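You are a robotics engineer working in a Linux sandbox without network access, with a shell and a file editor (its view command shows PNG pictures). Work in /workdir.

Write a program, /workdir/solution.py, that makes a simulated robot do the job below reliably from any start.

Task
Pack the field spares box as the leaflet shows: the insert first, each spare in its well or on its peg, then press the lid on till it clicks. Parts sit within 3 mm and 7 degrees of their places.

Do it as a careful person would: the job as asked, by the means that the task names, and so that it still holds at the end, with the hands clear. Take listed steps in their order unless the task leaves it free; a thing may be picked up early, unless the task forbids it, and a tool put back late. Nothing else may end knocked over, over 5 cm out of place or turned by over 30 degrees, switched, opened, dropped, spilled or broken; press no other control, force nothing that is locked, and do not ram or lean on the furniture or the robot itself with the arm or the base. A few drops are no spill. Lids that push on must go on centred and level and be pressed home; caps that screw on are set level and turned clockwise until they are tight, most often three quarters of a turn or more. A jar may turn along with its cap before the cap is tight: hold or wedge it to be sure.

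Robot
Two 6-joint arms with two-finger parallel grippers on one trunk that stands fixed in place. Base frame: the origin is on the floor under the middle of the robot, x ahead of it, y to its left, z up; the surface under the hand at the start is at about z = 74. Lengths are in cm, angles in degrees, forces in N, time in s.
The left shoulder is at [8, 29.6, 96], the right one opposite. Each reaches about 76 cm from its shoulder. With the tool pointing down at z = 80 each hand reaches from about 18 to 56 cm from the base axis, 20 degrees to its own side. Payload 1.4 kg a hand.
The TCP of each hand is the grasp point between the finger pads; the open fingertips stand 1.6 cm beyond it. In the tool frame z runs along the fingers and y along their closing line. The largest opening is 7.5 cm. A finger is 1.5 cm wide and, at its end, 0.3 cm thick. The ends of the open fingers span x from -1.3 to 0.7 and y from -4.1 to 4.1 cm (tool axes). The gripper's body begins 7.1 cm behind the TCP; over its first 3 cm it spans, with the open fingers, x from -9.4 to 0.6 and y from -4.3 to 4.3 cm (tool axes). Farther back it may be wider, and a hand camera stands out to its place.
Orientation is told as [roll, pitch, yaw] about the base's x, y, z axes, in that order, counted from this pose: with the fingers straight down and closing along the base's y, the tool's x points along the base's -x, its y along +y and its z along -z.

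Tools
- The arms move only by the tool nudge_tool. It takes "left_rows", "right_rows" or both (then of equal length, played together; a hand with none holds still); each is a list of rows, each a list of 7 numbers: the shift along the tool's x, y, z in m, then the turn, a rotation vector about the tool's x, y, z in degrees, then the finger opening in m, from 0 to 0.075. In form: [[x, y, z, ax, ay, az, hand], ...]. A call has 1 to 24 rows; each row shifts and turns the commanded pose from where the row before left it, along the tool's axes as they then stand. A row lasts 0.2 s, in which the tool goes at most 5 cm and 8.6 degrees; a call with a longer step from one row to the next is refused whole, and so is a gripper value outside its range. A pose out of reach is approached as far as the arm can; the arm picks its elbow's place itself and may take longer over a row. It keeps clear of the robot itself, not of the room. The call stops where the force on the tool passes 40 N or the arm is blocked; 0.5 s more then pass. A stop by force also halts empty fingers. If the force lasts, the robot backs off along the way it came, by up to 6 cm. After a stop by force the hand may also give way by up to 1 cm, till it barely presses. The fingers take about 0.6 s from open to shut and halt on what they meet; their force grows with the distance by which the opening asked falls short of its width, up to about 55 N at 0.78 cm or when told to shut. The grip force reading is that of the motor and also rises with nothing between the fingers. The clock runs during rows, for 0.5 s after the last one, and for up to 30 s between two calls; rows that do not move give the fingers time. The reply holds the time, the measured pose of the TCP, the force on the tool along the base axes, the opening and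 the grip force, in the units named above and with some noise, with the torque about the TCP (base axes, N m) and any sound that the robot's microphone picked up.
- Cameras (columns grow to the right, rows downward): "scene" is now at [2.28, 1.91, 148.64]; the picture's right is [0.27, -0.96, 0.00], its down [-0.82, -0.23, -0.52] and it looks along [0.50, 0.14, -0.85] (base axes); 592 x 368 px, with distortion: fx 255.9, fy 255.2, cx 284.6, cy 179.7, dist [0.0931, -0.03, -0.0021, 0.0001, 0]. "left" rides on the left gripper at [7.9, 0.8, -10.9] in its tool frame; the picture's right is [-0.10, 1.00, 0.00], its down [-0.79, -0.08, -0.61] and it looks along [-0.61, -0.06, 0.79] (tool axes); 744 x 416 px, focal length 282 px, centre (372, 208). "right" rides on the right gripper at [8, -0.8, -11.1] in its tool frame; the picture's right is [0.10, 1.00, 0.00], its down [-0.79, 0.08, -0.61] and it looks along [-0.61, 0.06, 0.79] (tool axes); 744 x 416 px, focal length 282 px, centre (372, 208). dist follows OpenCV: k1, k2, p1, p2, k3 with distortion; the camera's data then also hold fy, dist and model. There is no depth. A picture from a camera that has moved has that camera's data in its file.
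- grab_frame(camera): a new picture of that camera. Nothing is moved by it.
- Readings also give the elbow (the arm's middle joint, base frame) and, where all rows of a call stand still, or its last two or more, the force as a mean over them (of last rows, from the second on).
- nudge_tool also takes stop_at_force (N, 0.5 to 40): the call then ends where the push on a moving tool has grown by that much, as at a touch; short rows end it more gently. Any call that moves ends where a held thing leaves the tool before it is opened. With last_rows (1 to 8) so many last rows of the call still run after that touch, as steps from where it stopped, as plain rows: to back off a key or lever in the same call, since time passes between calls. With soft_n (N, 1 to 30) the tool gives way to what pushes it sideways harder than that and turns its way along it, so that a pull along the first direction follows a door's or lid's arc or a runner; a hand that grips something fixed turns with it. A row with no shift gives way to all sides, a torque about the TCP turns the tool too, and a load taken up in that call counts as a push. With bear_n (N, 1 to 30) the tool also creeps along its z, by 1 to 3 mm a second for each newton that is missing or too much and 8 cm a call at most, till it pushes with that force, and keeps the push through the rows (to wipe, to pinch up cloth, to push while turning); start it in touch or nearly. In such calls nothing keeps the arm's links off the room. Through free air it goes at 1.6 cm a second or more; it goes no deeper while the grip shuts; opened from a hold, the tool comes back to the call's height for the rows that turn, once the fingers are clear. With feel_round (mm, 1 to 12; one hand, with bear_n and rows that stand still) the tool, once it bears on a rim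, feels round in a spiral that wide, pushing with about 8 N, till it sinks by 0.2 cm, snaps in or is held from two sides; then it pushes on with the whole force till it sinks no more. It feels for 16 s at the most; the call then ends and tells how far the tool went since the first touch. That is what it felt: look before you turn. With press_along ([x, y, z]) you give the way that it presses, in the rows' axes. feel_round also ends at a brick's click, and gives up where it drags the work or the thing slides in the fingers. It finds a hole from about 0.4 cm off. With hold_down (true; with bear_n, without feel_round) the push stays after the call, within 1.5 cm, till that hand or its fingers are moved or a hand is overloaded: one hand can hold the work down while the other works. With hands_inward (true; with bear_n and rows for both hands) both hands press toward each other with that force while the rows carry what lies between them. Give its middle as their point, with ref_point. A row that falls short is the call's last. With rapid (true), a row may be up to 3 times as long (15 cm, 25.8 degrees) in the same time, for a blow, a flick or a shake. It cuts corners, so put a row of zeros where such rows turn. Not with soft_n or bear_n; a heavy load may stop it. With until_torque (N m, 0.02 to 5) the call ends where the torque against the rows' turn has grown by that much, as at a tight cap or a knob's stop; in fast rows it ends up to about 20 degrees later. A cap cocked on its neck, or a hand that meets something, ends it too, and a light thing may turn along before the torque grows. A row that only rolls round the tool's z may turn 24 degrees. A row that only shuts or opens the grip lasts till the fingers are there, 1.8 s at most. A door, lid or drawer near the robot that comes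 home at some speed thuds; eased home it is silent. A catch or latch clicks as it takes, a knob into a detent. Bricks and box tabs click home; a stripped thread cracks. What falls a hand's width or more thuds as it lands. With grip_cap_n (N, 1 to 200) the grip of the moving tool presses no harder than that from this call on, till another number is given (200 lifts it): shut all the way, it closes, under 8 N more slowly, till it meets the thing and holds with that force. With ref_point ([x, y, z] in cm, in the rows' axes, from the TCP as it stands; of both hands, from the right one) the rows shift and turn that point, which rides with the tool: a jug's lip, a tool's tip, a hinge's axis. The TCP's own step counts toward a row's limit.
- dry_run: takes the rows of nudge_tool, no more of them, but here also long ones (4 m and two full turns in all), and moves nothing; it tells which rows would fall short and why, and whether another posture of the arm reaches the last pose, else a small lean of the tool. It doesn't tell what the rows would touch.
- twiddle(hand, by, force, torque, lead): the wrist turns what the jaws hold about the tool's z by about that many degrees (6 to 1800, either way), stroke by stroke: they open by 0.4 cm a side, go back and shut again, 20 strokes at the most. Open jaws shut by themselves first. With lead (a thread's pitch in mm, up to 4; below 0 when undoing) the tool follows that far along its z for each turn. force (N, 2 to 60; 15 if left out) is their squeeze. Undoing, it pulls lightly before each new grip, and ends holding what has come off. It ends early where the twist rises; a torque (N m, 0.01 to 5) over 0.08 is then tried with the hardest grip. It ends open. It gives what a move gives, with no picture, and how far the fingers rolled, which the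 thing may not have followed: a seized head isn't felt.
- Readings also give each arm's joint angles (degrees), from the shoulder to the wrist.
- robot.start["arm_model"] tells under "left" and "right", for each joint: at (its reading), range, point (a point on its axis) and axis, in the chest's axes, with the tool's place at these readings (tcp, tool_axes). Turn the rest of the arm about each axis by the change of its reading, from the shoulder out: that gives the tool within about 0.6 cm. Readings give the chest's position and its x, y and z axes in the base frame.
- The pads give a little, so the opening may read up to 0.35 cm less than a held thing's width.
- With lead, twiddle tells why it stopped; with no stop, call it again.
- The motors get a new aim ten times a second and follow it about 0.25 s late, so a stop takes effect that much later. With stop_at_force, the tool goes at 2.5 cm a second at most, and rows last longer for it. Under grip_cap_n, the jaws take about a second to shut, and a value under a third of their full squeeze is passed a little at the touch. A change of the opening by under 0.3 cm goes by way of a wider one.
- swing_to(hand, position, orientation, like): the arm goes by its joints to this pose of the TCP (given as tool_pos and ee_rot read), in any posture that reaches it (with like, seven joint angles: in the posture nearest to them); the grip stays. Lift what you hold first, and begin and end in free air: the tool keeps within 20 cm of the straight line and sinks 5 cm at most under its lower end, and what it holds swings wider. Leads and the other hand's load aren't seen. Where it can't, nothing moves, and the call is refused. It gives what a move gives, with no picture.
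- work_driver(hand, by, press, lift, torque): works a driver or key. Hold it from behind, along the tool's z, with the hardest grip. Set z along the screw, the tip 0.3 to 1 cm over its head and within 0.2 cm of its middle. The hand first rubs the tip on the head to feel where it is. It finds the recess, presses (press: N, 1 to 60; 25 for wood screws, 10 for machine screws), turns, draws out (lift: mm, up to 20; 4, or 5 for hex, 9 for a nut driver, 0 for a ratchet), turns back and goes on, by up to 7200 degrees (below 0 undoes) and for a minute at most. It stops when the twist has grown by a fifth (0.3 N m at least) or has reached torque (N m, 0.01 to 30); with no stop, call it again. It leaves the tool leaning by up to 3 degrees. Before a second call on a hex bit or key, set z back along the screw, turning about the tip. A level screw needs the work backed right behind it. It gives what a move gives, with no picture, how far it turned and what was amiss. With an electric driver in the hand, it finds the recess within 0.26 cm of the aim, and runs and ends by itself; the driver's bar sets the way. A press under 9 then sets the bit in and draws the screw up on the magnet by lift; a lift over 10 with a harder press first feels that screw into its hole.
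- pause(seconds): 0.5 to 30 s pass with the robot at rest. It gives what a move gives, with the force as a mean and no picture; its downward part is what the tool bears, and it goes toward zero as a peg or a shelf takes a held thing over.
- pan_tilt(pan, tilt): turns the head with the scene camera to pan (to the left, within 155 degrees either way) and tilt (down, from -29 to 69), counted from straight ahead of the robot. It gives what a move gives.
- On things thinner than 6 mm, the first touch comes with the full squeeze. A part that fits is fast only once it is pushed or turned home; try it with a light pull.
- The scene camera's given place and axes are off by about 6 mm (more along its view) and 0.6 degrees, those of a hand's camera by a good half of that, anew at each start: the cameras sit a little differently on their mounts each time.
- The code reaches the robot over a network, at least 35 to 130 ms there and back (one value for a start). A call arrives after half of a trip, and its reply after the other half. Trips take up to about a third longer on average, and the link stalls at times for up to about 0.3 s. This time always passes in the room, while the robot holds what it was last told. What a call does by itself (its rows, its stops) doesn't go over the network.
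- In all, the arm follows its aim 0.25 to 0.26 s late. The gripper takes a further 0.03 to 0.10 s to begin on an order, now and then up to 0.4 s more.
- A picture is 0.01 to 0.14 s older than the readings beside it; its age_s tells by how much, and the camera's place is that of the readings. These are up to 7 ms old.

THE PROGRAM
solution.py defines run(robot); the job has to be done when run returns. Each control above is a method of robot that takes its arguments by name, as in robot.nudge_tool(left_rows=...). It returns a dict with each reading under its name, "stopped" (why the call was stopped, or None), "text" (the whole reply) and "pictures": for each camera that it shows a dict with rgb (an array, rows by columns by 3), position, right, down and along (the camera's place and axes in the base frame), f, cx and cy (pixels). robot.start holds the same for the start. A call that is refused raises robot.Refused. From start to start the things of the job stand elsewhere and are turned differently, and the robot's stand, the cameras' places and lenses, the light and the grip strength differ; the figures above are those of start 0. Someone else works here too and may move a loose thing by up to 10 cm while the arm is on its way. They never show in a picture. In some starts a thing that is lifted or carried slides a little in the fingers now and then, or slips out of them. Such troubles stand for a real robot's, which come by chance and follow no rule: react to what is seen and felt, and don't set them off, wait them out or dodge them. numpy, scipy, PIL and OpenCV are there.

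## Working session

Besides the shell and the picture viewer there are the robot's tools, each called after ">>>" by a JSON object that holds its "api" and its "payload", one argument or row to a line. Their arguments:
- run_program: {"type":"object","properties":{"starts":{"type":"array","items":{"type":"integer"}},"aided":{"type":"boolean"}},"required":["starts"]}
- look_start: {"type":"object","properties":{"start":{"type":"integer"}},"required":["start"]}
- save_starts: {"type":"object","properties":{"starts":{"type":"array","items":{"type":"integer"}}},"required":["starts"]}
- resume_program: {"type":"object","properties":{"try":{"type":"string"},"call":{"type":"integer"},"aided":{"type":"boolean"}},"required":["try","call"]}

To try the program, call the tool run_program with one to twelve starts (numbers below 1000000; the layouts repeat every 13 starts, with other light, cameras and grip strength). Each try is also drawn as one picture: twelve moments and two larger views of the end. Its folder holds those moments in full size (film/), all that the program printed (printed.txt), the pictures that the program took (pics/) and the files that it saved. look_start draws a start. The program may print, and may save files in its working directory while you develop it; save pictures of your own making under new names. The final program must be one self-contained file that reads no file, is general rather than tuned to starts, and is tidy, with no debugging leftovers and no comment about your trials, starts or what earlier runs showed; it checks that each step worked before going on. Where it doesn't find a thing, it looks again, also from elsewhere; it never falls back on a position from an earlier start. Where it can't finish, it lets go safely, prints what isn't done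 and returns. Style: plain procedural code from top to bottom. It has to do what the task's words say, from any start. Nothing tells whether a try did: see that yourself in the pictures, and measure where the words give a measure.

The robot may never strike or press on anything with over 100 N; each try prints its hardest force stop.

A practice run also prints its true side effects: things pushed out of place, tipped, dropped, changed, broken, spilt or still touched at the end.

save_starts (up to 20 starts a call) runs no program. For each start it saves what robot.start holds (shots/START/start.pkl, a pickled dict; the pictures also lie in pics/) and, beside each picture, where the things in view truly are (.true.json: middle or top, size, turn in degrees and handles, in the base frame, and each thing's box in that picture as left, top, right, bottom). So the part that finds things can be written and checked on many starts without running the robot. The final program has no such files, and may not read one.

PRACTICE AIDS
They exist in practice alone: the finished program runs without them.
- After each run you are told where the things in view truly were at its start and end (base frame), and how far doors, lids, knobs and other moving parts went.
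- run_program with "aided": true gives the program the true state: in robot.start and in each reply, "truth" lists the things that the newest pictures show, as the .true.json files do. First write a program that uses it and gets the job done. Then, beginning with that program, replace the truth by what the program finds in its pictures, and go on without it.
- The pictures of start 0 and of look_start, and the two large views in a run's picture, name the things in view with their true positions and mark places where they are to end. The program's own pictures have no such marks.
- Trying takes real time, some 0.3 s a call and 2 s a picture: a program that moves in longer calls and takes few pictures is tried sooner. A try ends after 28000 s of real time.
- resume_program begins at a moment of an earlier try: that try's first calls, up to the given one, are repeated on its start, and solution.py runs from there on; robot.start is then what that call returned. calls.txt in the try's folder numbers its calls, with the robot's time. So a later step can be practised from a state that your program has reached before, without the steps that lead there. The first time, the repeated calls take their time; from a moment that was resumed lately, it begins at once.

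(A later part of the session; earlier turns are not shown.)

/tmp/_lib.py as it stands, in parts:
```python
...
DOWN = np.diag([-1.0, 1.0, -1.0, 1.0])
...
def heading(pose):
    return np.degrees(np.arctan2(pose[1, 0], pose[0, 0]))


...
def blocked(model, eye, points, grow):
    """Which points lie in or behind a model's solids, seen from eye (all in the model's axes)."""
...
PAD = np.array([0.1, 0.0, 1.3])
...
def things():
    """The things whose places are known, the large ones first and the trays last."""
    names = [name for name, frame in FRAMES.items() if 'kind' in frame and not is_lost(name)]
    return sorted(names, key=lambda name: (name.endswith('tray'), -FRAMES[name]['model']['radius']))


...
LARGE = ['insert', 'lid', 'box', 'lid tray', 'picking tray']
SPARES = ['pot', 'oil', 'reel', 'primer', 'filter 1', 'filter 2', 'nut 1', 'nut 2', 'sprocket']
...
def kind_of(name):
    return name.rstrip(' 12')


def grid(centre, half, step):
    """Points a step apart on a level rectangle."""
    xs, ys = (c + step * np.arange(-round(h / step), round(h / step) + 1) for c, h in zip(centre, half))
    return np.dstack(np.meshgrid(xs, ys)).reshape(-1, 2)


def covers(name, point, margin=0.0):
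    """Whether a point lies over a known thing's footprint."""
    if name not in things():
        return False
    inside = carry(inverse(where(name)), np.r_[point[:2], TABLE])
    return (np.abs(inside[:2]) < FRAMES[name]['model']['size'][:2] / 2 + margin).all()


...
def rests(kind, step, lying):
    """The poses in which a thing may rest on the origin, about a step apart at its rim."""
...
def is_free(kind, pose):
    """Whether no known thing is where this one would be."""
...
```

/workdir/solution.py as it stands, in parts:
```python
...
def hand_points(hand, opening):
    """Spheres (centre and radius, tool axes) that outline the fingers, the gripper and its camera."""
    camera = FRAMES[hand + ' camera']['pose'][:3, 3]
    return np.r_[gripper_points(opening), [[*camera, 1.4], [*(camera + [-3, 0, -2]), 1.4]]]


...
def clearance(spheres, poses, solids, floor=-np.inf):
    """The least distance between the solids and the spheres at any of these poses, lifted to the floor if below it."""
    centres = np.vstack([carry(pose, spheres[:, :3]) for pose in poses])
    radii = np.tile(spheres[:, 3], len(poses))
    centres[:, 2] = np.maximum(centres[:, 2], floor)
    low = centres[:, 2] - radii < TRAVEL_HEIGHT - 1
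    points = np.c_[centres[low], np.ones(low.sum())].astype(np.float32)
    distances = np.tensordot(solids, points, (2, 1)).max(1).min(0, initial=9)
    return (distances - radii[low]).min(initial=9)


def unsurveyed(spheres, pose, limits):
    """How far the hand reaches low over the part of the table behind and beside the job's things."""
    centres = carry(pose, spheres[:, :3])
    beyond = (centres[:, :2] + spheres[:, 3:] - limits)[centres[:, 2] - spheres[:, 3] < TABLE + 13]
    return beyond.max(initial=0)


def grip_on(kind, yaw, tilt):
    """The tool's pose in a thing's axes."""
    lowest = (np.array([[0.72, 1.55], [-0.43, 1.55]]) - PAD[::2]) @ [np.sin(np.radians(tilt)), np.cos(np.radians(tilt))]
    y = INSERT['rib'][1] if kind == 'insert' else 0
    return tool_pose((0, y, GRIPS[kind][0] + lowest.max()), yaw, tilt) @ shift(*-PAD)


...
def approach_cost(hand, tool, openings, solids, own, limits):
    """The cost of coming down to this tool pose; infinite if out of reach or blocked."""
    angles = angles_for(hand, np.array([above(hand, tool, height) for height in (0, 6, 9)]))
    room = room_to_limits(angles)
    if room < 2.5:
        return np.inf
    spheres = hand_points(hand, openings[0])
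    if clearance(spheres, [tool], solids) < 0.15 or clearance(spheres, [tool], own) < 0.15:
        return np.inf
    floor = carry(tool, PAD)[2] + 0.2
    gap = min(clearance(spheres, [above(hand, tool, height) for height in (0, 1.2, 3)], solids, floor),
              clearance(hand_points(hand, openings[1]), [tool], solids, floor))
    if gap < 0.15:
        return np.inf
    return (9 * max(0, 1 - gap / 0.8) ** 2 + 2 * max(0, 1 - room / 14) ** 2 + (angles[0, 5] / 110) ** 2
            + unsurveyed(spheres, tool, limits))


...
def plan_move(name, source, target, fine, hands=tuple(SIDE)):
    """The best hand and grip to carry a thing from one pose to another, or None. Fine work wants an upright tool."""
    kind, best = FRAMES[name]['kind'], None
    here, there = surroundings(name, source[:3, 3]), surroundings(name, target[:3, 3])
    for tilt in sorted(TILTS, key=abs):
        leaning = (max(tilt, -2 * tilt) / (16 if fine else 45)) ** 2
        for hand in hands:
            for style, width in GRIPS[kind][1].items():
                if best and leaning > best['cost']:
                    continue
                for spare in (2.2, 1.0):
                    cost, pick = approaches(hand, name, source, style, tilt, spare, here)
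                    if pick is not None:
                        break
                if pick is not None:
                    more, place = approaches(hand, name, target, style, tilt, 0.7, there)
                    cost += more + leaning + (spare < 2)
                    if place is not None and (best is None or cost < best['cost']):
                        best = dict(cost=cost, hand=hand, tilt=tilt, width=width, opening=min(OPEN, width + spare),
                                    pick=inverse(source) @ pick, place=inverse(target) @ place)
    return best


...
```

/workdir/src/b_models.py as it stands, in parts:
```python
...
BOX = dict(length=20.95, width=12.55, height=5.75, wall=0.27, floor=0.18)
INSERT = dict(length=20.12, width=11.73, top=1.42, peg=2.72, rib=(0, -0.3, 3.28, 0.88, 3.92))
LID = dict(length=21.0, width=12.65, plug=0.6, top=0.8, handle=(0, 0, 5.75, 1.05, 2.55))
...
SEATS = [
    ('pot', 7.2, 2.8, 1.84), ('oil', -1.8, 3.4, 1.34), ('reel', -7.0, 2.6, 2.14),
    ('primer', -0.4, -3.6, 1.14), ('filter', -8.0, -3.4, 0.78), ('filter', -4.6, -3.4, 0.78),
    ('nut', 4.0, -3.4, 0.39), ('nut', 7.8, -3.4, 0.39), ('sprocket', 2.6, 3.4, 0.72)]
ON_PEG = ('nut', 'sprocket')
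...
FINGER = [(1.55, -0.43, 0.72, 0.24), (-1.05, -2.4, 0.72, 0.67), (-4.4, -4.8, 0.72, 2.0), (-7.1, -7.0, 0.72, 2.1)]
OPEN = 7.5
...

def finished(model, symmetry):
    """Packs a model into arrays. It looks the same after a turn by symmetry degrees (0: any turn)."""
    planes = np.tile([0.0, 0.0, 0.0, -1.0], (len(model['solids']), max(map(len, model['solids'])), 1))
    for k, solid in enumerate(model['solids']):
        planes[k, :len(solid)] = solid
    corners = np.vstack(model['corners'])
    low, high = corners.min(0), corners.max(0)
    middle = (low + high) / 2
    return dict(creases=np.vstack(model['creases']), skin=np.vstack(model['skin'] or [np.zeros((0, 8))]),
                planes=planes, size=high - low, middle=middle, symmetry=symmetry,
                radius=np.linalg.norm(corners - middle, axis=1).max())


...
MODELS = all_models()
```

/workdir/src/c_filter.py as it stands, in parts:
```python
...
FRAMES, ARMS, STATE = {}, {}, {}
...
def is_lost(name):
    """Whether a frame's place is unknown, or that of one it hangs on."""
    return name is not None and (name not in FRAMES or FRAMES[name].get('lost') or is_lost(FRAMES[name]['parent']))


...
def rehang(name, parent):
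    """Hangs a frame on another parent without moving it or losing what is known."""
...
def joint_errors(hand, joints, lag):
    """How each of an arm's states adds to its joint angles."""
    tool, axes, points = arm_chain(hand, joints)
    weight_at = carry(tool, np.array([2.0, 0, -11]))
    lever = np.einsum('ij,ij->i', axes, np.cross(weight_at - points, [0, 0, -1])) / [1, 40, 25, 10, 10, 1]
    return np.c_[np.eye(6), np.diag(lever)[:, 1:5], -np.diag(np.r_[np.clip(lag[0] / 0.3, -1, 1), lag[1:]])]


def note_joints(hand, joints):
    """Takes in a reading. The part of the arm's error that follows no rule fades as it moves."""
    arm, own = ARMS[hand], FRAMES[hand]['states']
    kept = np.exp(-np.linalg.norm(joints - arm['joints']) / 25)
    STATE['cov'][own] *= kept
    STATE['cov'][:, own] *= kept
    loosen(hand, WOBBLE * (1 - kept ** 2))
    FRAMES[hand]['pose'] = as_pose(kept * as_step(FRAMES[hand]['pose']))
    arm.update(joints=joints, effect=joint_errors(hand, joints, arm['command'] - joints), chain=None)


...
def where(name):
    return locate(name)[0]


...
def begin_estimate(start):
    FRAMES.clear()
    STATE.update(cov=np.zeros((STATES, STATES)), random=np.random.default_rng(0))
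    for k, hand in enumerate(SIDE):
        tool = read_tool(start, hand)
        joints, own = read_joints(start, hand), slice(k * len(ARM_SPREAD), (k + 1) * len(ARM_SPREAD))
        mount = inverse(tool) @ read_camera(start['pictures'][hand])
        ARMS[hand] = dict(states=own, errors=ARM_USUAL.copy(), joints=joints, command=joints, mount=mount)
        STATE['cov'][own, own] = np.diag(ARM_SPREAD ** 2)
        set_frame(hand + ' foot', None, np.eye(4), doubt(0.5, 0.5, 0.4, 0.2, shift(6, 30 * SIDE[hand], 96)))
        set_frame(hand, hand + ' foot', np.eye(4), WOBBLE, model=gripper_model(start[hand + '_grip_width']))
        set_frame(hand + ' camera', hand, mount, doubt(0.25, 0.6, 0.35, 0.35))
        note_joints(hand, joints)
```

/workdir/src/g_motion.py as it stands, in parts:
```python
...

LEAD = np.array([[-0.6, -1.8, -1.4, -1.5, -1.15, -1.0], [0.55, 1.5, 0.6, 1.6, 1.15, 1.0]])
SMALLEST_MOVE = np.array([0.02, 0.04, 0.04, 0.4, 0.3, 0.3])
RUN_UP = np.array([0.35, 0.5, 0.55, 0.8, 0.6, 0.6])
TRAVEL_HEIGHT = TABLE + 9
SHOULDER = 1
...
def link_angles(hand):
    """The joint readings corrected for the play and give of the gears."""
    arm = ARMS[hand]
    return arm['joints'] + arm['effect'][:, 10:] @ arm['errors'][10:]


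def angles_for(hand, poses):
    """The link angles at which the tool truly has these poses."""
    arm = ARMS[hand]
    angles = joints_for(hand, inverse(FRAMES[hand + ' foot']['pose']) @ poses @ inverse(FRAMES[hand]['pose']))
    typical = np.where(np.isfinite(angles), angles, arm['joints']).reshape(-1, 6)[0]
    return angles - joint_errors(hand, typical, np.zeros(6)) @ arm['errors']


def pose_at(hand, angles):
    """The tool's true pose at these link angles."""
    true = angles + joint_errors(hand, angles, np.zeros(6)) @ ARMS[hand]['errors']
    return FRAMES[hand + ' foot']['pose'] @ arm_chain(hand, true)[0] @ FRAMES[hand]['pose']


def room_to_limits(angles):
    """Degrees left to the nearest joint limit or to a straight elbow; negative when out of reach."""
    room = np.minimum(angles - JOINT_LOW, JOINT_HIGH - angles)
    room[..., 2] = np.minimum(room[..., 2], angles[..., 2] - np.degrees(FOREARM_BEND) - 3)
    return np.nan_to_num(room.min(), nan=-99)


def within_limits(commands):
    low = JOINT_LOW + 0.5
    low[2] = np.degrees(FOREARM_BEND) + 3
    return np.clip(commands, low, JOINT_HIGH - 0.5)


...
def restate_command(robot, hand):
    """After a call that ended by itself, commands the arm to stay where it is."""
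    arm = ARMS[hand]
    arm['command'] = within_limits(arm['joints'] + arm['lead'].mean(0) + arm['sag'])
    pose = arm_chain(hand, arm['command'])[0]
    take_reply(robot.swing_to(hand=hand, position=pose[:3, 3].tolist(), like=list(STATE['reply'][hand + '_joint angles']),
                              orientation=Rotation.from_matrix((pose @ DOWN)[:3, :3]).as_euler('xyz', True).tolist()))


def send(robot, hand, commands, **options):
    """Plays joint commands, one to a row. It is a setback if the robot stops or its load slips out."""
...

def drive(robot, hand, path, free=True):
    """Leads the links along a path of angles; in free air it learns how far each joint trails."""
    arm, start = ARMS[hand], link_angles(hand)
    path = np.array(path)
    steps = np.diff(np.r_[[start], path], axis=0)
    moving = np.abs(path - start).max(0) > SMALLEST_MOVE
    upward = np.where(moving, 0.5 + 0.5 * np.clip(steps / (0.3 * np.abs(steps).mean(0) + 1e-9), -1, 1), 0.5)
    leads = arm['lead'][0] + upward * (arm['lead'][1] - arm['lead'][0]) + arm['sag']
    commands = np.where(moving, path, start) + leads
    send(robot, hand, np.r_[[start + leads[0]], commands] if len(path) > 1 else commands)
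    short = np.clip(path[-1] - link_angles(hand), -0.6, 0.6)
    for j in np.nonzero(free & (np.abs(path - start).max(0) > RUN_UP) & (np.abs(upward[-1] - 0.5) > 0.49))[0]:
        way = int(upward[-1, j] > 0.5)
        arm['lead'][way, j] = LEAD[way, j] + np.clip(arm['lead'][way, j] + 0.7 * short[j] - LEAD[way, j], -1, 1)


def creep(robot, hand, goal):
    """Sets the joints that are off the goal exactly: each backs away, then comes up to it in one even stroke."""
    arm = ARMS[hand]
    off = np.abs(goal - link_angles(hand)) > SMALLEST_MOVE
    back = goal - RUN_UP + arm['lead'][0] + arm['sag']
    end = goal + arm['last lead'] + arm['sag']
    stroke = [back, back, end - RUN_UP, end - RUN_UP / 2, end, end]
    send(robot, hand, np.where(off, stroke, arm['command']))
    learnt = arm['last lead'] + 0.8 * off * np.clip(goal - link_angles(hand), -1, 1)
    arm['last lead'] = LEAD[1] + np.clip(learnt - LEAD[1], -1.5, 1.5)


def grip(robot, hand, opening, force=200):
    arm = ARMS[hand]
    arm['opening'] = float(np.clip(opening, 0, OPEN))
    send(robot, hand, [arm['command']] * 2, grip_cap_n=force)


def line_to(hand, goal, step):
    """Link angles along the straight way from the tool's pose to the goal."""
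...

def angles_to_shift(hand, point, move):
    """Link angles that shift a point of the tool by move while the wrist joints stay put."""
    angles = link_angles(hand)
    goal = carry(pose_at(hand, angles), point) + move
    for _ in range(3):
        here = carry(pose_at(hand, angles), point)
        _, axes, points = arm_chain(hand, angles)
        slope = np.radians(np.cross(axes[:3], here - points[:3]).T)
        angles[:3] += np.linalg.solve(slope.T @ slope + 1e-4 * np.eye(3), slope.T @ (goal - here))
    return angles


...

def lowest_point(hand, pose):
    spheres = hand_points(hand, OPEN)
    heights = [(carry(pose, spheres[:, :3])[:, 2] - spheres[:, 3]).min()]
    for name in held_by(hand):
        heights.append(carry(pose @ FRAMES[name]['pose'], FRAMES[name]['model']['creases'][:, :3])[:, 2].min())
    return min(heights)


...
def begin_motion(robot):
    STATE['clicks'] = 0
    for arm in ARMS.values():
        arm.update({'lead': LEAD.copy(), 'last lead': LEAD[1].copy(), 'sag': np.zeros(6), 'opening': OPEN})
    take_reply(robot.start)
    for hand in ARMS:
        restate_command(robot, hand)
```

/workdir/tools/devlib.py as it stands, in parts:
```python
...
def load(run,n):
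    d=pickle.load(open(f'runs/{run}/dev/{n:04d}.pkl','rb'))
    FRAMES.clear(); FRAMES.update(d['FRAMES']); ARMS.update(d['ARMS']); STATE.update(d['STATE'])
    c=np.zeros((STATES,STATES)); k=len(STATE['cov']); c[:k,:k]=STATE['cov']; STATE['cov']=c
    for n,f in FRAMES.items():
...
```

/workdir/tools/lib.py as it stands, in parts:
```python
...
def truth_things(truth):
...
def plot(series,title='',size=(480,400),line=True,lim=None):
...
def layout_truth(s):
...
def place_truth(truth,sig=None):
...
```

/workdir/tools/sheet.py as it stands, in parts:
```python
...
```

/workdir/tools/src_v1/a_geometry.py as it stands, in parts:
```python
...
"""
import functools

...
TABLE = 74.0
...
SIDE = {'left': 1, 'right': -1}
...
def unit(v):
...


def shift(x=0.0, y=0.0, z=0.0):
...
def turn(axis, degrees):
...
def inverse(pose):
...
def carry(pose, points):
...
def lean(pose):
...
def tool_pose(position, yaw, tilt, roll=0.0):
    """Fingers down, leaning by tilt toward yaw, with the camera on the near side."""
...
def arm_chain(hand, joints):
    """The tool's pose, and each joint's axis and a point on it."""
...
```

>>> {"api": "run_program", "payload": {
  "starts": [4,12],
  "aided": true
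}}

```text
start 4: the program ran to its end; ended at 125 s after 125 calls; force stops 0; side effects: none; picture: runs/015_start4/film.png
truly, at the start (base frame, cm): field spares box middle [41.2, 28.8, 76.9], turned -161.0 degrees; moulded insert middle [50.7, 55.2, 76.4], turned -91.0 degrees; starter cord reel middle [66.1, 30.6, 75.5], turned 57.0 degrees; fuel filter middle [46.3, 14.8, 75.8], turned -87.0 degrees; fuel filter middle [69.6, -10.5, 75.8], turned 174.0 degrees; mixing oil shot middle [39.0, 11.2, 76.0], turned -148.0 degrees; gear grease pot middle [60.3, 18.4, 75.6], turned 160.0 degrees; fuel primer middle [71.0, 2.1, 75.5], turned 83.0 degrees; rim sprocket middle [54.0, -12.8, 74.6], turned -5.0 degrees; long cover nut middle [33.9, 4.0, 74.8], turned 94.0 degrees; long cover nut middle [40.0, 2.0, 74.8], turned 40.0 degrees; spares box lid middle [64.6, 55.0, 75.7], turned -91.0 degrees
truly, at the end (base frame, cm): field spares box middle [41.2, 28.8, 76.9], turned -161.0 degrees; moulded insert middle [50.7, 55.2, 76.4], turned -91.0 degrees; starter cord reel middle [66.1, 30.6, 75.5], turned 57.0 degrees; fuel filter middle [46.3, 14.8, 75.8], turned -87.0 degrees; fuel filter middle [69.6, -10.5, 75.8], turned 174.0 degrees; mixing oil shot middle [39.0, 11.2, 76.0], turned -148.0 degrees; gear grease pot middle [60.3, 18.4, 75.6], turned 160.0 degrees; fuel primer middle [71.0, 2.1, 75.5], turned 83.0 degrees; rim sprocket middle [54.0, -12.8, 74.6], turned -5.0 degrees; long cover nut middle [33.9, 4.0, 74.8], turned 94.0 degrees; long cover nut middle [40.0, 2.0, 74.8], turned 40.0 degrees; spares box lid middle [64.6, 55.0, 75.7], turned -91.0 degrees; picking tray middle [54.5, 2.5, 74.6], turned -90.0 degrees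; field spares leaflet middle [83.0, 28.0, 87.3], turned -90.0 degrees; lid tray middle [57.7, 55.1, 74.6], turned -91.0 degrees

start 12: the program ran to its end; ended at 114 s after 125 calls; force stops 0; side effects: none; picture: runs/015_start12/film.png
truly, at the start (base frame, cm): field spares box middle [54.4, 26.1, 76.9], turned -89.0 degrees; moulded insert middle [50.4, 51.1, 76.4], turned -90.0 degrees; starter cord reel middle [67.2, 12.9, 75.5], turned 113.0 degrees; fuel filter middle [42.6, 27.5, 75.8], turned -111.0 degrees; fuel filter middle [42.5, 33.9, 75.8], turned -152.0 degrees; mixing oil shot middle [51.0, -1.6, 76.4], turned 178.0 degrees; gear grease pot middle [58.6, 5.7, 76.0], turned -126.0 degrees; fuel primer middle [45.2, 4.6, 75.9], turned 176.0 degrees; rim sprocket middle [70.8, -4.1, 74.6], turned 147.0 degrees; long cover nut middle [41.8, 1.0, 74.8], turned -82.0 degrees; long cover nut middle [36.7, 16.5, 74.8], turned 177.0 degrees; spares box lid middle [64.3, 51.1, 75.7], turned -90.0 degrees; picking tray middle [54.5, -2.5, 74.6], turned -90.0 degrees
truly, at the end (base frame, cm): field spares box middle [54.4, 26.1, 76.9], turned -89.0 degrees; moulded insert middle [50.4, 51.1, 76.4], turned -90.0 degrees; starter cord reel middle [67.2, 12.9, 75.5], turned 113.0 degrees; fuel filter middle [42.6, 27.5, 75.8], turned -111.0 degrees; fuel filter middle [42.5, 33.9, 75.8], turned -152.0 degrees; mixing oil shot middle [51.0, -1.6, 76.4], turned 178.0 degrees; gear grease pot middle [58.6, 5.7, 76.0], turned -126.0 degrees; fuel primer middle [45.2, 4.6, 75.9], turned 176.0 degrees; rim sprocket middle [70.8, -4.1, 74.6], turned 147.0 degrees; long cover nut middle [41.8, 1.0, 74.8], turned -82.0 degrees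; long cover nut middle [36.7, 16.5, 74.8], turned 177.0 degrees; spares box lid middle [64.3, 51.1, 75.7], turned -90.0 degrees; picking tray middle [54.5, -2.5, 74.6], turned -90.0 degrees; field spares leaflet middle [83.0, 23.0, 87.3], turned -90.0 degrees; lid tray middle [57.4, 51.1, 74.6], turned -90.0 degrees
```

```bash
cd /workdir; export OMP_NUM_THREADS=1 OPENBLAS_NUM_THREADS=1; cat > /tmp/v.py <<'E'
exec(open('/workdir/tools/lib.py').read())
ims=[]
for run in ('015_start4','015_start12'):
    O=pickle.load(open(f'runs/{run}/out.pkl','rb'))
    for kind in ('pulse','stair'):
        a=np.array([o[1] for o in O if o[0]==kind]); D=np.array([o[2] for o in O if o[0]==kind])
        ims.append(np.hstack([plot([(a,D[:,j])],f'{run} J{j+1} {kind}',(440,280),False) for j in (0,2)]+[plot([(a,D[:,j]) for j in (1,3,4,5)],'others',(440,280),False)]))
cv2.imwrite('view/a.png',np.vstack(ims))
E
python3 /tmp/v.py
```

```text
(no output)
```

View /workdir/view/a.png

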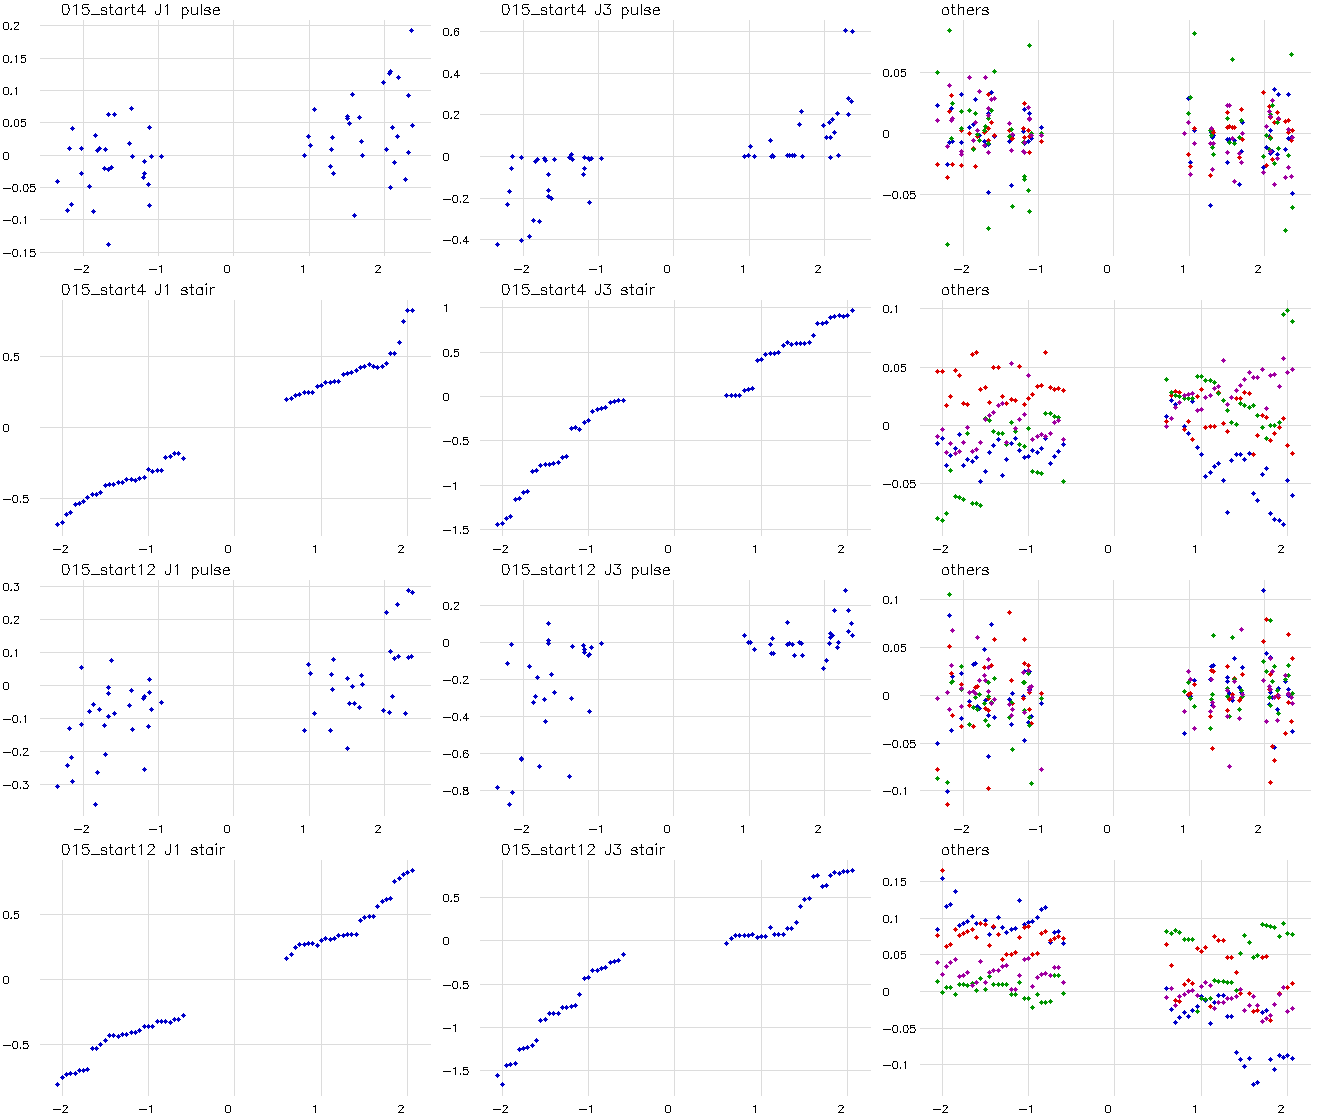

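```bash
cd /workdir; python3 - <<'E'
p='src/g_motion.py'; s=open(p).read()
s=s.replace('''LEAD = np.array([[-0.6, -1.8, -1.4, -1.5, -1.15, -1.0], [0.55, 1.5, 0.6, 1.6, 1.15, 1.0]])
SMALLEST_MOVE = np.array([0.02, 0.04, 0.04, 0.4, 0.3, 0.3])
RUN_UP = np.array([0.35, 0.5, 0.55, 0.8, 0.6, 0.6])
''','''LEAD = np.array([[-0.7, -1.7, -1.4, -1.4, -1.25, -1.1], [0.7, 1.5, 0.7, 1.5, 1.25, 1.1]])
HOLDING_URGE = np.array([0.55, 0.3, 0.3, 0.3, 0.4, 0.4])
SMALLEST_MOVE = np.array([0.04, 0.08, 0.06, 0.1, 0.1, 0.1])
''')
a=s.index('def drive('); b=s.index('def grip(')
s=s[:a]+'''def drive(robot, hand, path, free=True):
    """Leads the links along a path of angles; in free air it learns how far each joint trails."""
    arm, start = ARMS[hand], link_angles(hand)
    steps = np.diff(np.r_[[start], path], axis=0)
    ways = np.clip(steps / (0.3 * np.abs(steps).mean(0) + 0.02), -1, 1)
    leads = arm['lead'].mean(0) + arm['sag'] + ways * np.ptp(arm['lead'], axis=0) / 2
    arm['urge'] = 0.7 * ways[-1]
    send(robot, hand, np.r_[[start + leads[0]], path + leads])
    short = np.clip(path[-1] - link_angles(hand), -0.8, 0.8)
    for j in np.nonzero(free & (np.abs(path[-1] - start) > 1) & (np.abs(ways[-1]) == 1))[0]:
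        way = int(ways[-1, j] > 0)
        arm['lead'][way, j] = LEAD[way, j] + np.clip(arm['lead'][way, j] + 0.3 * short[j] - LEAD[way, j], -0.7, 0.7)


def inch(robot, hand, goal, coarseness=1):
    """One small step toward link angles: a joint that is off is led harder each time until it slips,
    and is eased once it is there. False when all joints are there and eased."""
    arm, now = ARMS[hand], link_angles(hand)
    error, half = goal - now, np.ptp(arm['lead'], axis=0) / 2
    off = np.abs(error) > SMALLEST_MOVE * coarseness
    harder = np.abs(arm['urge']) + 0.07 * coarseness + 0.4 * np.minimum(np.abs(error), 0.8) / half
    urge = np.sign(error) * np.where(error * arm['urge'] > 0, np.clip(harder, 0.65, 2.2), 0.65)
    urge = np.where(off, urge, np.where(arm['urge'] < 0, -1, 1) * HOLDING_URGE)
    changed, arm['urge'] = off | (urge != arm['urge']), urge
    if changed.any():
        command = now + off * error + arm['lead'].mean(0) + arm['sag'] + urge * half
        send(robot, hand, [np.where(changed, command, arm['command'])])
    return changed.any()


'''+s[b:]
a=s.index('def angles_to_shift('); b=s.index('def lowest_point(')
s=s[:a]+'''def angles_to_put(hand, point, pose, wrist_slack):
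    """Link angles for a tool pose. Wrist joints that are nearly right stay put; the others keep a point of the tool true."""
    now, angles = link_angles(hand), line_to(hand, pose, 9)[-1]
    angles[3:] = np.where(np.abs(angles - now) < wrist_slack, now, angles)[3:]
    for _ in range(3):
        here = carry(pose_at(hand, angles), point)
        _, axes, points = arm_chain(hand, angles)
        slope = np.radians(np.cross(axes[:3], here - points[:3]).T)
        angles[:3] += np.linalg.solve(slope.T @ slope + 1e-4 * np.eye(3), slope.T @ (carry(pose, point) - here))
    return angles


def settle(robot, hand, goal, tolerance, wrist_slack=2):
    """Brings the pads to their place in a tool pose by small steps."""
    for _ in range(10):
        angles = angles_to_put(hand, PAD, goal, wrist_slack)
        near = np.linalg.norm(carry(goal, PAD) - carry(where(hand), PAD)) < tolerance
        if near and np.abs(angles - link_angles(hand))[3:].max() < wrist_slack:
            return
        inch(robot, hand, angles, tolerance / 0.08)


'''+s[b:]
s=s.replace("arm.update({'lead': LEAD.copy(), 'last lead': LEAD[1].copy(), 'sag': np.zeros(6), 'opening': OPEN})","arm.update(lead=LEAD.copy(), sag=np.zeros(6), urge=np.zeros(6), opening=OPEN)")
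s=s.replace("""    arm['command'] = within_limits(arm['joints'] + arm['lead'].mean(0) + arm['sag'])
""","""    arm.update(command=within_limits(arm['joints'] + arm['lead'].mean(0) + arm['sag']), urge=np.zeros(6))
""")
open(p,'w').write(s)

p='src/c_filter.py'; s=open(p).read()
s=s.replace('''    """Takes in a reading. The part of the arm's error that follows no rule fades as it moves."""
    arm, own = ARMS[hand], FRAMES[hand]['states']
    kept = np.exp(-np.linalg.norm(joints - arm['joints']) / 25)
''','''    """Takes in a reading. The part of the arm's error that follows no rule fades as it moves or is led anew."""
    arm, own = ARMS[hand], FRAMES[hand]['states']
    lag = arm['command'] - joints
    kept = np.exp(-np.linalg.norm(joints - arm['joints']) / 25 - np.linalg.norm(lag - arm['lag']) / 12)
''')
s=s.replace("arm.update(joints=joints, effect=joint_errors(hand, joints, arm['command'] - joints), chain=None)","arm.update(joints=joints, lag=lag, effect=joint_errors(hand, joints, lag), chain=None)")
s=s.replace("joints=joints, command=joints, mount=mount)","joints=joints, command=joints, lag=0, mount=mount)")
open(p,'w').write(s)
E
cat > src/h_plan.py <<'E'


# ---------------------------------------------------------------- choosing grips
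# A grip is told by its yaw and tilt in the thing's axes. A spare that lies on its side is
# stood up by a steep tilt, or is first gripped from above (tilt 90) and laid down elsewhere.

TILTS = (0, 8, -8, 16, 24, 30, 36, 42, 47, 51, 55, -36, -40, -44, 90)
# Height of the fingertips above a thing's foot, then the width for each yaw of the grip.
GRIPS = {'pot': (1.45, {0: 3.6}), 'oil': (1.45, {0: 2.55}), 'reel': (1.45, {0: 4.2}), 'primer': (1.35, {0: 2.0}),
         'filter': (1.45, {0: 1.5}), 'nut': (0.45, {0: 1.65}), 'sprocket': (0.4, {0: 3.3}),
         'insert': (2.0, {0: 0.9, 90: 3.3, 180: 0.9, 270: 3.3}), 'lid': (1.2, {0: 1.05, 90: 5.75})}
RELEASE = 0.7


@functools.lru_cache(maxsize=None)
def gripper_points(opening):
    depths = np.r_[np.arange(1.55, -3, -0.35), np.arange(-3.3, -7.2, -0.75)]
    _, back, front, thick = (np.interp(-depths, -np.array(FINGER)[:, 0], column) for column in np.array(FINGER).T)
    points = [[x, side * (opening / 2 + y), z, 0]
              for z, x0, x1, y1 in zip(depths, back, front, thick) for side in (1, -1)
              for x, y in [(x0, 0), (x1, 0)] + [(x, y1) for x in np.linspace(x0, x1, int((x1 - x0) / 0.8) + 2)]]
    points += [[x, y, z, 0.5] for x in np.linspace(-8.9, 0.3, 7) for y in np.linspace(-5, 5, 6) for z in (-7.4, -10)]
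    return np.array(points + [[-4.4, 0, -15, 5]])


def hand_points(hand, opening):
    """Spheres (centre and radius, tool axes) that outline the fingers, the gripper and its camera."""
    camera = FRAMES[hand + ' camera']['pose'][:3, 3]
    return np.r_[gripper_points(opening), [[*camera, 1.4], [*(camera + [-3, 0, -2]), 1.4]]]


def others(*names):
    """The models of all things but these, each with its pose."""
    return [(FRAMES[name]['model'], where(name)) for name in things() if name not in names]


def solids_near(centre, placed):
    """The solids (planes in the room's axes) of these placed models near a point, and last the table."""
    solids = []
    for model, pose in placed:
        normals = model['planes'][..., :3] @ pose[:3, :3].T
        planes = np.tile([0.0, 0.0, 0.0, -99.0], (len(normals), 16, 1))
        planes[:, :normals.shape[1]] = np.dstack([normals, model['planes'][..., 3] - normals @ pose[:3, 3]])
        solids.append(planes[(planes @ np.r_[centre, 1]).max(1) < 18])
    return np.vstack(solids + [np.tile([0.0, 0.0, 1.0, -TABLE], (1, 16, 1))]).astype(np.float32)


def clearance(spheres, poses, solids, floor=-np.inf):
    """The least distance between the solids and the spheres at any of these poses, lifted to the floor if below it."""
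    centres = np.vstack([carry(pose, spheres[:, :3]) for pose in poses])
    radii = np.tile(spheres[:, 3], len(poses))
    centres[:, 2] = np.maximum(centres[:, 2], floor)
    low = centres[:, 2] - radii < TRAVEL_HEIGHT - 1
    points = np.c_[centres[low], np.ones(low.sum())].astype(np.float32)
    distances = np.tensordot(solids, points, (2, 1)).max(1).min(0, initial=9)
    return (distances - radii[low]).min(initial=9)


def site(kind, pose, placed):
    """What the hand has to mind when it is on a thing at this pose among these placed models."""
    centre = pose[:3, 3]
    farthest = np.vstack([centre] + [carry(at, model['creases'][:, :3]) for model, at in placed]).max(0)
    return dict(kind=kind, pose=pose, solids=solids_near(centre, placed), surveyed=farthest[:2] + [4, 1.5],
                own=solids_near(centre, [(MODELS[kind], pose)])[:-1], known={})


def grip_on(kind, yaw, tilt):
    """The tool's pose in a thing's axes."""
    lowest = (np.array([[0.72, 1.55], [-0.43, 1.55]]) - PAD[::2]) @ [np.sin(np.radians(tilt)), np.cos(np.radians(tilt))]
    y = INSERT['rib'][1] if kind == 'insert' else 0
    return tool_pose((0, y, GRIPS[kind][0] + lowest.max()), yaw, tilt) @ shift(*-PAD)


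def above(hand, pose, height):
    """The pose raised by this height; from 6 cm on it is also drawn in toward the shoulder."""
    outward = unit(pose[:2, 3] - [6, 30 * SIDE[hand]])
    return shift(*-outward * max(0, height - 6) * 0.6, height) @ pose


def overhead(hand, tool, pose):
    """The tool pose from which the hand comes down on a thing at this pose."""
    return above(hand, tool, TRAVEL_HEIGHT + 0.3 - pose[2, 3])


def approach_cost(hand, tool, openings, place):
    """The cost of coming down to this tool pose; infinite if out of reach or blocked."""
    angles = angles_for(hand, np.array([tool, above(hand, tool, 3), overhead(hand, tool, place['pose'])]))
    room = room_to_limits(angles)
    spheres = hand_points(hand, openings[0])
    if room < 2.5 or min(clearance(spheres, [tool], place[solids]) for solids in ('solids', 'own')) < 0.05:
        return np.inf
    floor = carry(tool, PAD)[2] + 0.2
    gap = min(clearance(spheres, [above(hand, tool, height) for height in (0, 1.2, 3)], place['solids'], floor),
              clearance(hand_points(hand, openings[1]), [tool], place['solids'], floor))
    if gap < -0.05:
        return np.inf
    centres = carry(tool, spheres[:, :3])
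    unknown = (centres[:, :2] + spheres[:, 3:] - place['surveyed'])[centres[:, 2] - spheres[:, 3] < TABLE + 13]
    return (9 * max(0, 1 - gap / 0.8) ** 2 + 2 * max(0, 1 - room / 14) ** 2 + (angles[0, 5] / 110) ** 2
            + unknown.max(initial=0))


def best_approach(place, hand, style, tilt, spare):
    """The cheapest way to have the hand on a thing with this much opening to spare: cost and grip."""
    kind, key = place['kind'], (hand, style, tilt, spare)
    if key not in place['known']:
        width, options = GRIPS[kind][1][style], [(np.inf, None)]
        step = MODELS[kind]['symmetry'] if lean(place['pose']) < 45 else 0
        for yaw in range(style, style + 360, step or 15):
            tool = place['pose'] @ grip_on(kind, yaw, tilt)
            if tool[2, 2] < -0.5 and abs(tool[2, 1]) < (0.14 if step == 0 else 0.5):
                cost = approach_cost(hand, tool, (min(OPEN, width + spare), width), place)
                options.append((cost, grip_on(kind, yaw, tilt)))
        place['known'][key] = min(options, key=lambda option: option[0])
    return place['known'][key]


def leaning_cost(tilt, fine):
    """Fine work wants an upright tool."""
    return (max(tilt, -2 * tilt) / 18) ** 2 if fine else (tilt / 45) ** 2


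def plan_move(source, target, fine, failed=()):
    """The best hand and grip to carry a thing from one site to another. Ways that have failed cost more."""
    best = dict(cost=np.inf)
    for tilt, hand, (style, width) in itertools.product(TILTS, SIDE, GRIPS[source['kind']][1].items()):
        cost = leaning_cost(tilt, fine) + 3 * failed.count((hand, tilt))
        for spare, narrowness in ((2.2, 0), (1.0, 1)):
            if cost + narrowness < best['cost']:
                picking, pick = best_approach(source, hand, style, tilt, spare)
                placing, place = best_approach(target, hand, style, tilt, RELEASE) if picking < np.inf else (0, None)
                if cost + narrowness + picking + placing < best['cost']:
                    best = dict(cost=cost + narrowness + picking + placing, hand=hand, tilt=tilt, width=width,
                                opening=min(OPEN, width + spare), pick=pick, source=source['pose'],
                                target=target['pose'] @ place @ inverse(pick))
    return best


def free_sites(name, lying=False):
    """Free places on the table in front of the robot where a thing could be put down, the roomiest first."""
    kind, placed = FRAMES[name]['kind'], others(name)
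    model, found = MODELS[kind], []
    outline = np.c_[model['creases'][:, :3], np.zeros(len(model['creases']))]
    turns = range(0, 360, 45) if lying or name in LARGE else [0]
    for spot, yaw in itertools.product(grid((38, 0), (10, 20), 5), turns):
        pose = shift(*spot, TABLE) @ turn('z', yaw) @ rests(kind, 9, lying)[0]
        if is_free(kind, pose) and not any(covers(other, spot, 2) for other in LARGE if other != name):
            gap = clearance(outline, [pose], solids_near(pose[:3, 3], placed)[:-1])
            if gap > 2 and yaw < (model['symmetry'] or 360) + 360 * lying:
                found.append((min(gap, 7) - np.linalg.norm(spot - [39, 0]) / 8, pose))
    return [site(kind, pose, placed) for _, pose in sorted(found, key=lambda entry: -entry[0])[:24]]


def plan_by_way_of_table(name, source, target, failed):
    """The first leg of a way that puts the thing down in between to take it anew, with the cost of all legs."""
    best = dict(cost=np.inf)
    for count, stop in enumerate(free_sites(name)):
        first = plan_move(source, stop, False, failed)
        cost = first['cost'] + 3 + (plan_move(stop, target, True)['cost'] if first['cost'] < best['cost'] else 0)
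        if cost < best['cost']:
            best = dict(first, cost=cost)
        if count > best['cost']:
            break
    return best


def plan_turning_over(name, source, failed):
    """A move that lays a fallen spare down where it can be stood up."""
    upright = free_sites(name)[:6]
    for stop in free_sites(name, lying=True):
        first = plan_move(source, stop, False, failed)
        if first['cost'] < np.inf and min(plan_move(stop, last, False)['cost'] for last in upright) < 12:
            return first
    return dict(cost=np.inf)


def seat_of(name):
    """The frame that a thing belongs in, its foot's pose there, and how deep it goes in."""
    if name == 'insert':
        return 'box', shift(z=INSERT['foot']), BOX['height'] - INSERT['foot']
    if name == 'lid':
        return 'box', shift(z=BOX['height'] - LID['plug']), LID['plug']
    kind, x, y, _ = SEATS[SPARES.index(name)]
    foot, mouth = (INSERT['top'], INSERT['peg']) if kind in ON_PEG else (INSERT['well'], INSERT['top'])
    return 'insert', shift(x, y, foot), mouth - foot


def packing_cost(insert_pose):
    """How awkward it will be to reach all the seats of an insert at this pose."""
    placed, total = [(MODELS['box'], where('box')), (MODELS['insert'], insert_pose)], 0
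    for name in SPARES:
        seat = site(kind_of(name), insert_pose @ seat_of(name)[1], placed)
        best = 40
        for tilt, hand in itertools.product(TILTS, SIDE):
            if leaning_cost(tilt, True) < best:
                best = min(best, leaning_cost(tilt, True) + best_approach(seat, hand, 0, tilt, RELEASE)[0])
        placed.append((MODELS[seat['kind']], seat['pose']))
        total += best
    return total


def plan_next(name, failed):
    """The next move that brings a thing toward its seat, and whether it ends there."""
    kind, (parent, seat, _) = FRAMES[name]['kind'], seat_of(name)
    source, ways = site(kind, where(name), others(name)), []
    for yaw in (0, 180) if name == 'insert' else [0]:
        target = site(kind, where(parent) @ seat @ turn('z', yaw), others(name))
        later = packing_cost(target['pose']) if name == 'insert' else 0
        direct = plan_move(source, target, True, failed)
        ways.append((direct['cost'] + later, direct, True))
        if direct['cost'] > 7:
            detour = plan_by_way_of_table(name, source, target, failed)
            ways.append((detour['cost'] + later, detour, False))
    cost, plan, final = min(ways, key=lambda way: way[0])
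    if cost == np.inf and lean(source['pose']) > 45:
        return plan_turning_over(name, source, failed), False
    return plan, final
E
sed -i 's/^import functools$/import functools\nimport itertools/' src/a_geometry.py
sed -i "s/^INSERT = dict(length=20.12, width=11.73, top=1.42, peg=2.72,/INSERT = dict(length=20.12, width=11.73, foot=0.4, well=0.3, top=1.42, peg=2.72,/" src/b_models.py
cat > tools/plan_test.py <<'E'
exec(open('/workdir/tools/lib.py').read())
def setup(s):
    d=pickle.load(open(f'shots/{s}/start.pkl','rb')); begin_estimate(d)
    for h in SIDE: ARMS[h]['errors'][:]=0
    TH=layout_truth(s); place_truth(TH)
    for n,(k,T,t) in truth_things(TH).items():
        if t['tilt']>45: FRAMES[n]['pose']=shift(*t['centre'][:2],74)@turn('z',t['yaw'])@rests(k,9,True)[0]
for s in map(int,sys.argv[1:]):
    setup(s); t0=time.time(); txt=str(len(things()))
    for n in ['insert',*SPARES,'lid']:
        if is_lost(n): txt+=' '+n+':absent'; continue
        txt+=' '+n[:3]+':'
        for k in range(4):
            p,final=plan_next(n,[])
            if p['cost']==np.inf: txt+='NONE'; par,seat,_=seat_of(n); FRAMES[n]['pose']=where(par)@seat; break
            txt+=f"{p['hand'][0]}{p['tilt']}/{p['cost']:.0f}"+('' if final else f"({p['target'][0,3]:.0f},{p['target'][1,3]:.0f})>"); FRAMES[n]['pose']=p['target']
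            if final: rehang(n,seat_of(n)[0]); break
    print(s,f'{time.time()-t0:.0f}s',txt,flush=True)
E
mv src/j_handle.py tools/src_v1/j_handle_2.py; export OMP_NUM_THREADS=1 OPENBLAS_NUM_THREADS=1; (python3 tools/plan_test.py 0 1 2 3 4 5 6 > /tmp/f1.txt 2>&1 &  python3 tools/plan_test.py 7 8 9 10 11 12 > /tmp/f2.txt 2>&1; wait); cat /tmp/f1.txt /tmp/f2.txt
```

```text
0 89s 14 ins:l0/1 pot:r51/7(33,15)>l-8/2 oil:r24/3(38,-0)>l0/0 ree:l36/8(33,15)>l0/5 pri:l30/3 fil:l24/4 fil:l36/7 nut:l0/4 nut:l36/6 spr:l0/5 lid:l30/3
1 39s 14 ins:l8/1 pot:r30/5(33,15)>l-8/2 oil:r8/5(28,10)>l0/2 ree:l30/6 pri:r16/4(33,15)>l8/1 fil:l24/4 fil:l24/5 nut:l0/4 nut:NONE spr:l0/5 lid:l30/3
2 69s 14 ins:l0/1 pot:l-8/4 oil:r0/3(38,0)>l8/0 ree:l30/8(38,0)>l0/5 pri:l24/2 fil:l0/4 fil:l16/5 nut:r-8/8(28,-5)>l0/4 nut:r42/7(28,-5)>l0/3 spr:NONE lid:l30/3
3 46s 14 ins:l0/1 pot:l42/6 oil:l24/4 ree:l0/5 pri:r30/5(33,-15)>l24/2 fil:r16/4 fil:r24/5 nut:r0/7(28,0)>l0/4 nut:r0/8(28,0)>l16/5 spr:l0/4 lid:l30/3
4 102s 14 ins:l8/1 pot:l-8/5 oil:l0/0 ree:l30/8(28,-10)>l0/4 pri:l55/6(28,-10)>l8/2 fil:l0/3 fil:r42/8(33,0)>l8/4 nut:l0/4 nut:l16/5 spr:r8/7(38,-0)>l0/4 lid:l42/6
5 74s 14 ins:l0/1 pot:l-8/2 oil:l24/4 ree:r0/7(28,-10)>l0/4 pri:l30/3 fil:l8/4 fil:r16/5 nut:r36/7(28,0)>l0/4 nut:l36/6 spr:l42/8(28,-5)>l0/4 lid:l30/3
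6 31s 14 ins:l16/1 pot:l-8/3 oil:l24/3 ree:l36/6 pri:l16/3 fil:l30/7 fil:l24/5 nut:l30/8 nut:l0/3 spr:l0/5 lid:l36/5(28,-5)>l16/1
7 76s 14 ins:l8/1 pot:r0/5(33,-0)>l-8/2 oil:r24/4(38,-0)>l8/1 ree:l30/6 pri:r47/5(38,0)>l8/1 fil:l51/8(28,-10)>l24/4 fil:l16/5 nut:l0/4 nut:l0/3 spr:l8/5 lid:l30/3
8 64s 14 ins:l8/0 pot:l47/8 oil:r42/6 ree:r36/9(28,-10)>l-8/6 pri:l8/0 fil:l30/7(28,-10)>l0/3 fil:l36/7 nut:l8/4 nut:l16/5 spr:l24/6 lid:l24/2
9 84s 14 ins:l0/1 pot:l36/5 oil:r51/5(33,15)>l0/0 ree:l24/8(28,10)>l0/4 pri:r-40/6(28,-5)>l8/2 fil:l0/3 fil:r36/8 nut:l16/6 nut:NONE spr:l0/4 lid:l30/3
10 49s 14 ins:l0/1 pot:r36/5 oil:r16/2 ree:r-8/6 pri:r8/0 fil:r0/3 fil:l36/6 nut:l8/4 nut:l16/5 spr:l36/8(28,-10)>l0/4 lid:l24/2
11 91s 14 ins:l0/1 pot:r8/5(28,5)>l-8/1 oil:l24/4 ree:r0/8(28,-10)>l0/5 pri:r47/6(28,-5)>l24/2 fil:l51/9(33,-15)>l16/4 fil:l16/5 nut:r30/7 nut:l36/6 spr:r24/6 lid:l30/3
12 82s 14 ins:l0/1 pot:l24/6(28,-15)>l-8/3 oil:l16/1 ree:l36/8(28,-10)>l0/5 pri:l24/2 fil:l24/4 fil:l16/5 nut:l30/8 nut:l0/4 spr:r51/8(38,0)>l0/4 lid:l36/4
```

```bash
cd /workdir; export OMP_NUM_THREADS=1 OPENBLAS_NUM_THREADS=1; cat > /tmp/v.py <<'E'
sys_argv=[]
src=open('/workdir/tools/plan_test.py').read().split('for s in map')[0]; exec(src)
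for s,n in ((1,'nut 2'),(9,'nut 2'),(2,'sprocket')):
    setup(s); k=kind_of(n); P=where(n); print(s,n,P[:3,3],heading(P),[np.hypot(*(P[:2,3]-[6,30*SIDE[h]])) for h in SIDE],'box',where('box')[:2,3],heading(where('box')),'tray',where('picking tray')[:2,3])
    pl=site(k,P,[(FRAMES[o]['model'],where(o)) for o in ('box','picking tray','lid')])
    for h in SIDE:
      for tilt in (36,42,47,51,55,58):
        for yaw in range(0,360,60 if k=='nut' else 15):
            tool=P@grip_on(k,yaw,tilt); room=room_to_limits(angles_for(h,np.array([tool,above(h,tool,3),overhead(h,tool,P)])))
            if room>-50: print('   ',h,tilt,round(heading(tool@DOWN)),f'room {room:.1f}',[round(float(clearance(hand_points(h,GRIPS[k][1][0]+1),[tool],pl[x])),2) for x in ('solids','own')])
E
python3 /tmp/v.py
```

```text
1 nut 2 [70.6  2.7 74. ] -105.00000000000001 [np.float64(70.13166189389781), np.float64(72.40476503656372)] box [54.1 15.2] 177.0 tray [54.5 -7.5]
    left 55 -45 room 9.5 [0.11, 0.4]
    left 58 -45 room 21.0 [-0.5, 0.39]
9 nut 2 [71.6 -8.  74. ] 110.0 [np.float64(75.81134479746419), np.float64(69.19075082697108)] box [50.  14.4] 4.0 tray [54.5 -7.5]
    right 55 -10 room 11.0 [-0.01, 0.4]
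    right 58 -10 room 21.5 [-0.77, 0.39]
    right 58 50 room 15.9 [-0.37, 0.39]
2 sprocket [68.7  9.6 74. ] -173.0 [np.float64(65.93519545735798), np.float64(74.15827667900597)] box [52.3 19.5] -94.0 tray [54.5 -7.5]
    left 42 -38 room 9.6 [-1.14, 0.56]
    left 42 -23 room 20.7 [0.4, 0.56]
    left 42 -8 room 18.9 [0.4, 0.56]
    left 47 -53 room 7.0 [0.4, 0.55]
    left 47 -38 room 30.1 [-0.91, 0.56]
    left 47 -23 room 36.4 [0.4, 0.55]
    left 47 -8 room 35.2 [0.4, 0.56]
    left 47 7 room 25.6 [-1.18, 0.55]
    left 51 -53 room 23.9 [0.4, 0.53]
    left 51 -38 room 39.5 [-0.91, 0.56]
    left 51 -23 room 45.0 [0.4, 0.53]
    left 51 -8 room 43.9 [0.4, 0.56]
    left 51 7 room 35.8 [-1.15, 0.53]
    left 51 22 room 12.1 [0.13, 0.56]
    left 55 -53 room 33.0 [0.24, 0.52]
    left 55 -38 room 46.4 [-0.79, 0.56]
    left 55 -23 room 51.1 [0.24, 0.52]
    left 55 -8 room 50.4 [0.24, 0.56]
    left 55 7 room 43.1 [-1.15, 0.52]
    left 55 22 room 24.9 [0.1, 0.56]
    left 58 -53 room 38.0 [-0.53, 0.51]
    left 58 -38 room 49.8 [-0.71, 0.56]
    left 58 -23 room 51.8 [-0.53, 0.51]
    left 58 -8 room 51.4 [-0.53, 0.56]
    left 58 7 room 47.4 [-1.13, 0.51]
    left 58 22 room 30.8 [-0.53, 0.56]
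```

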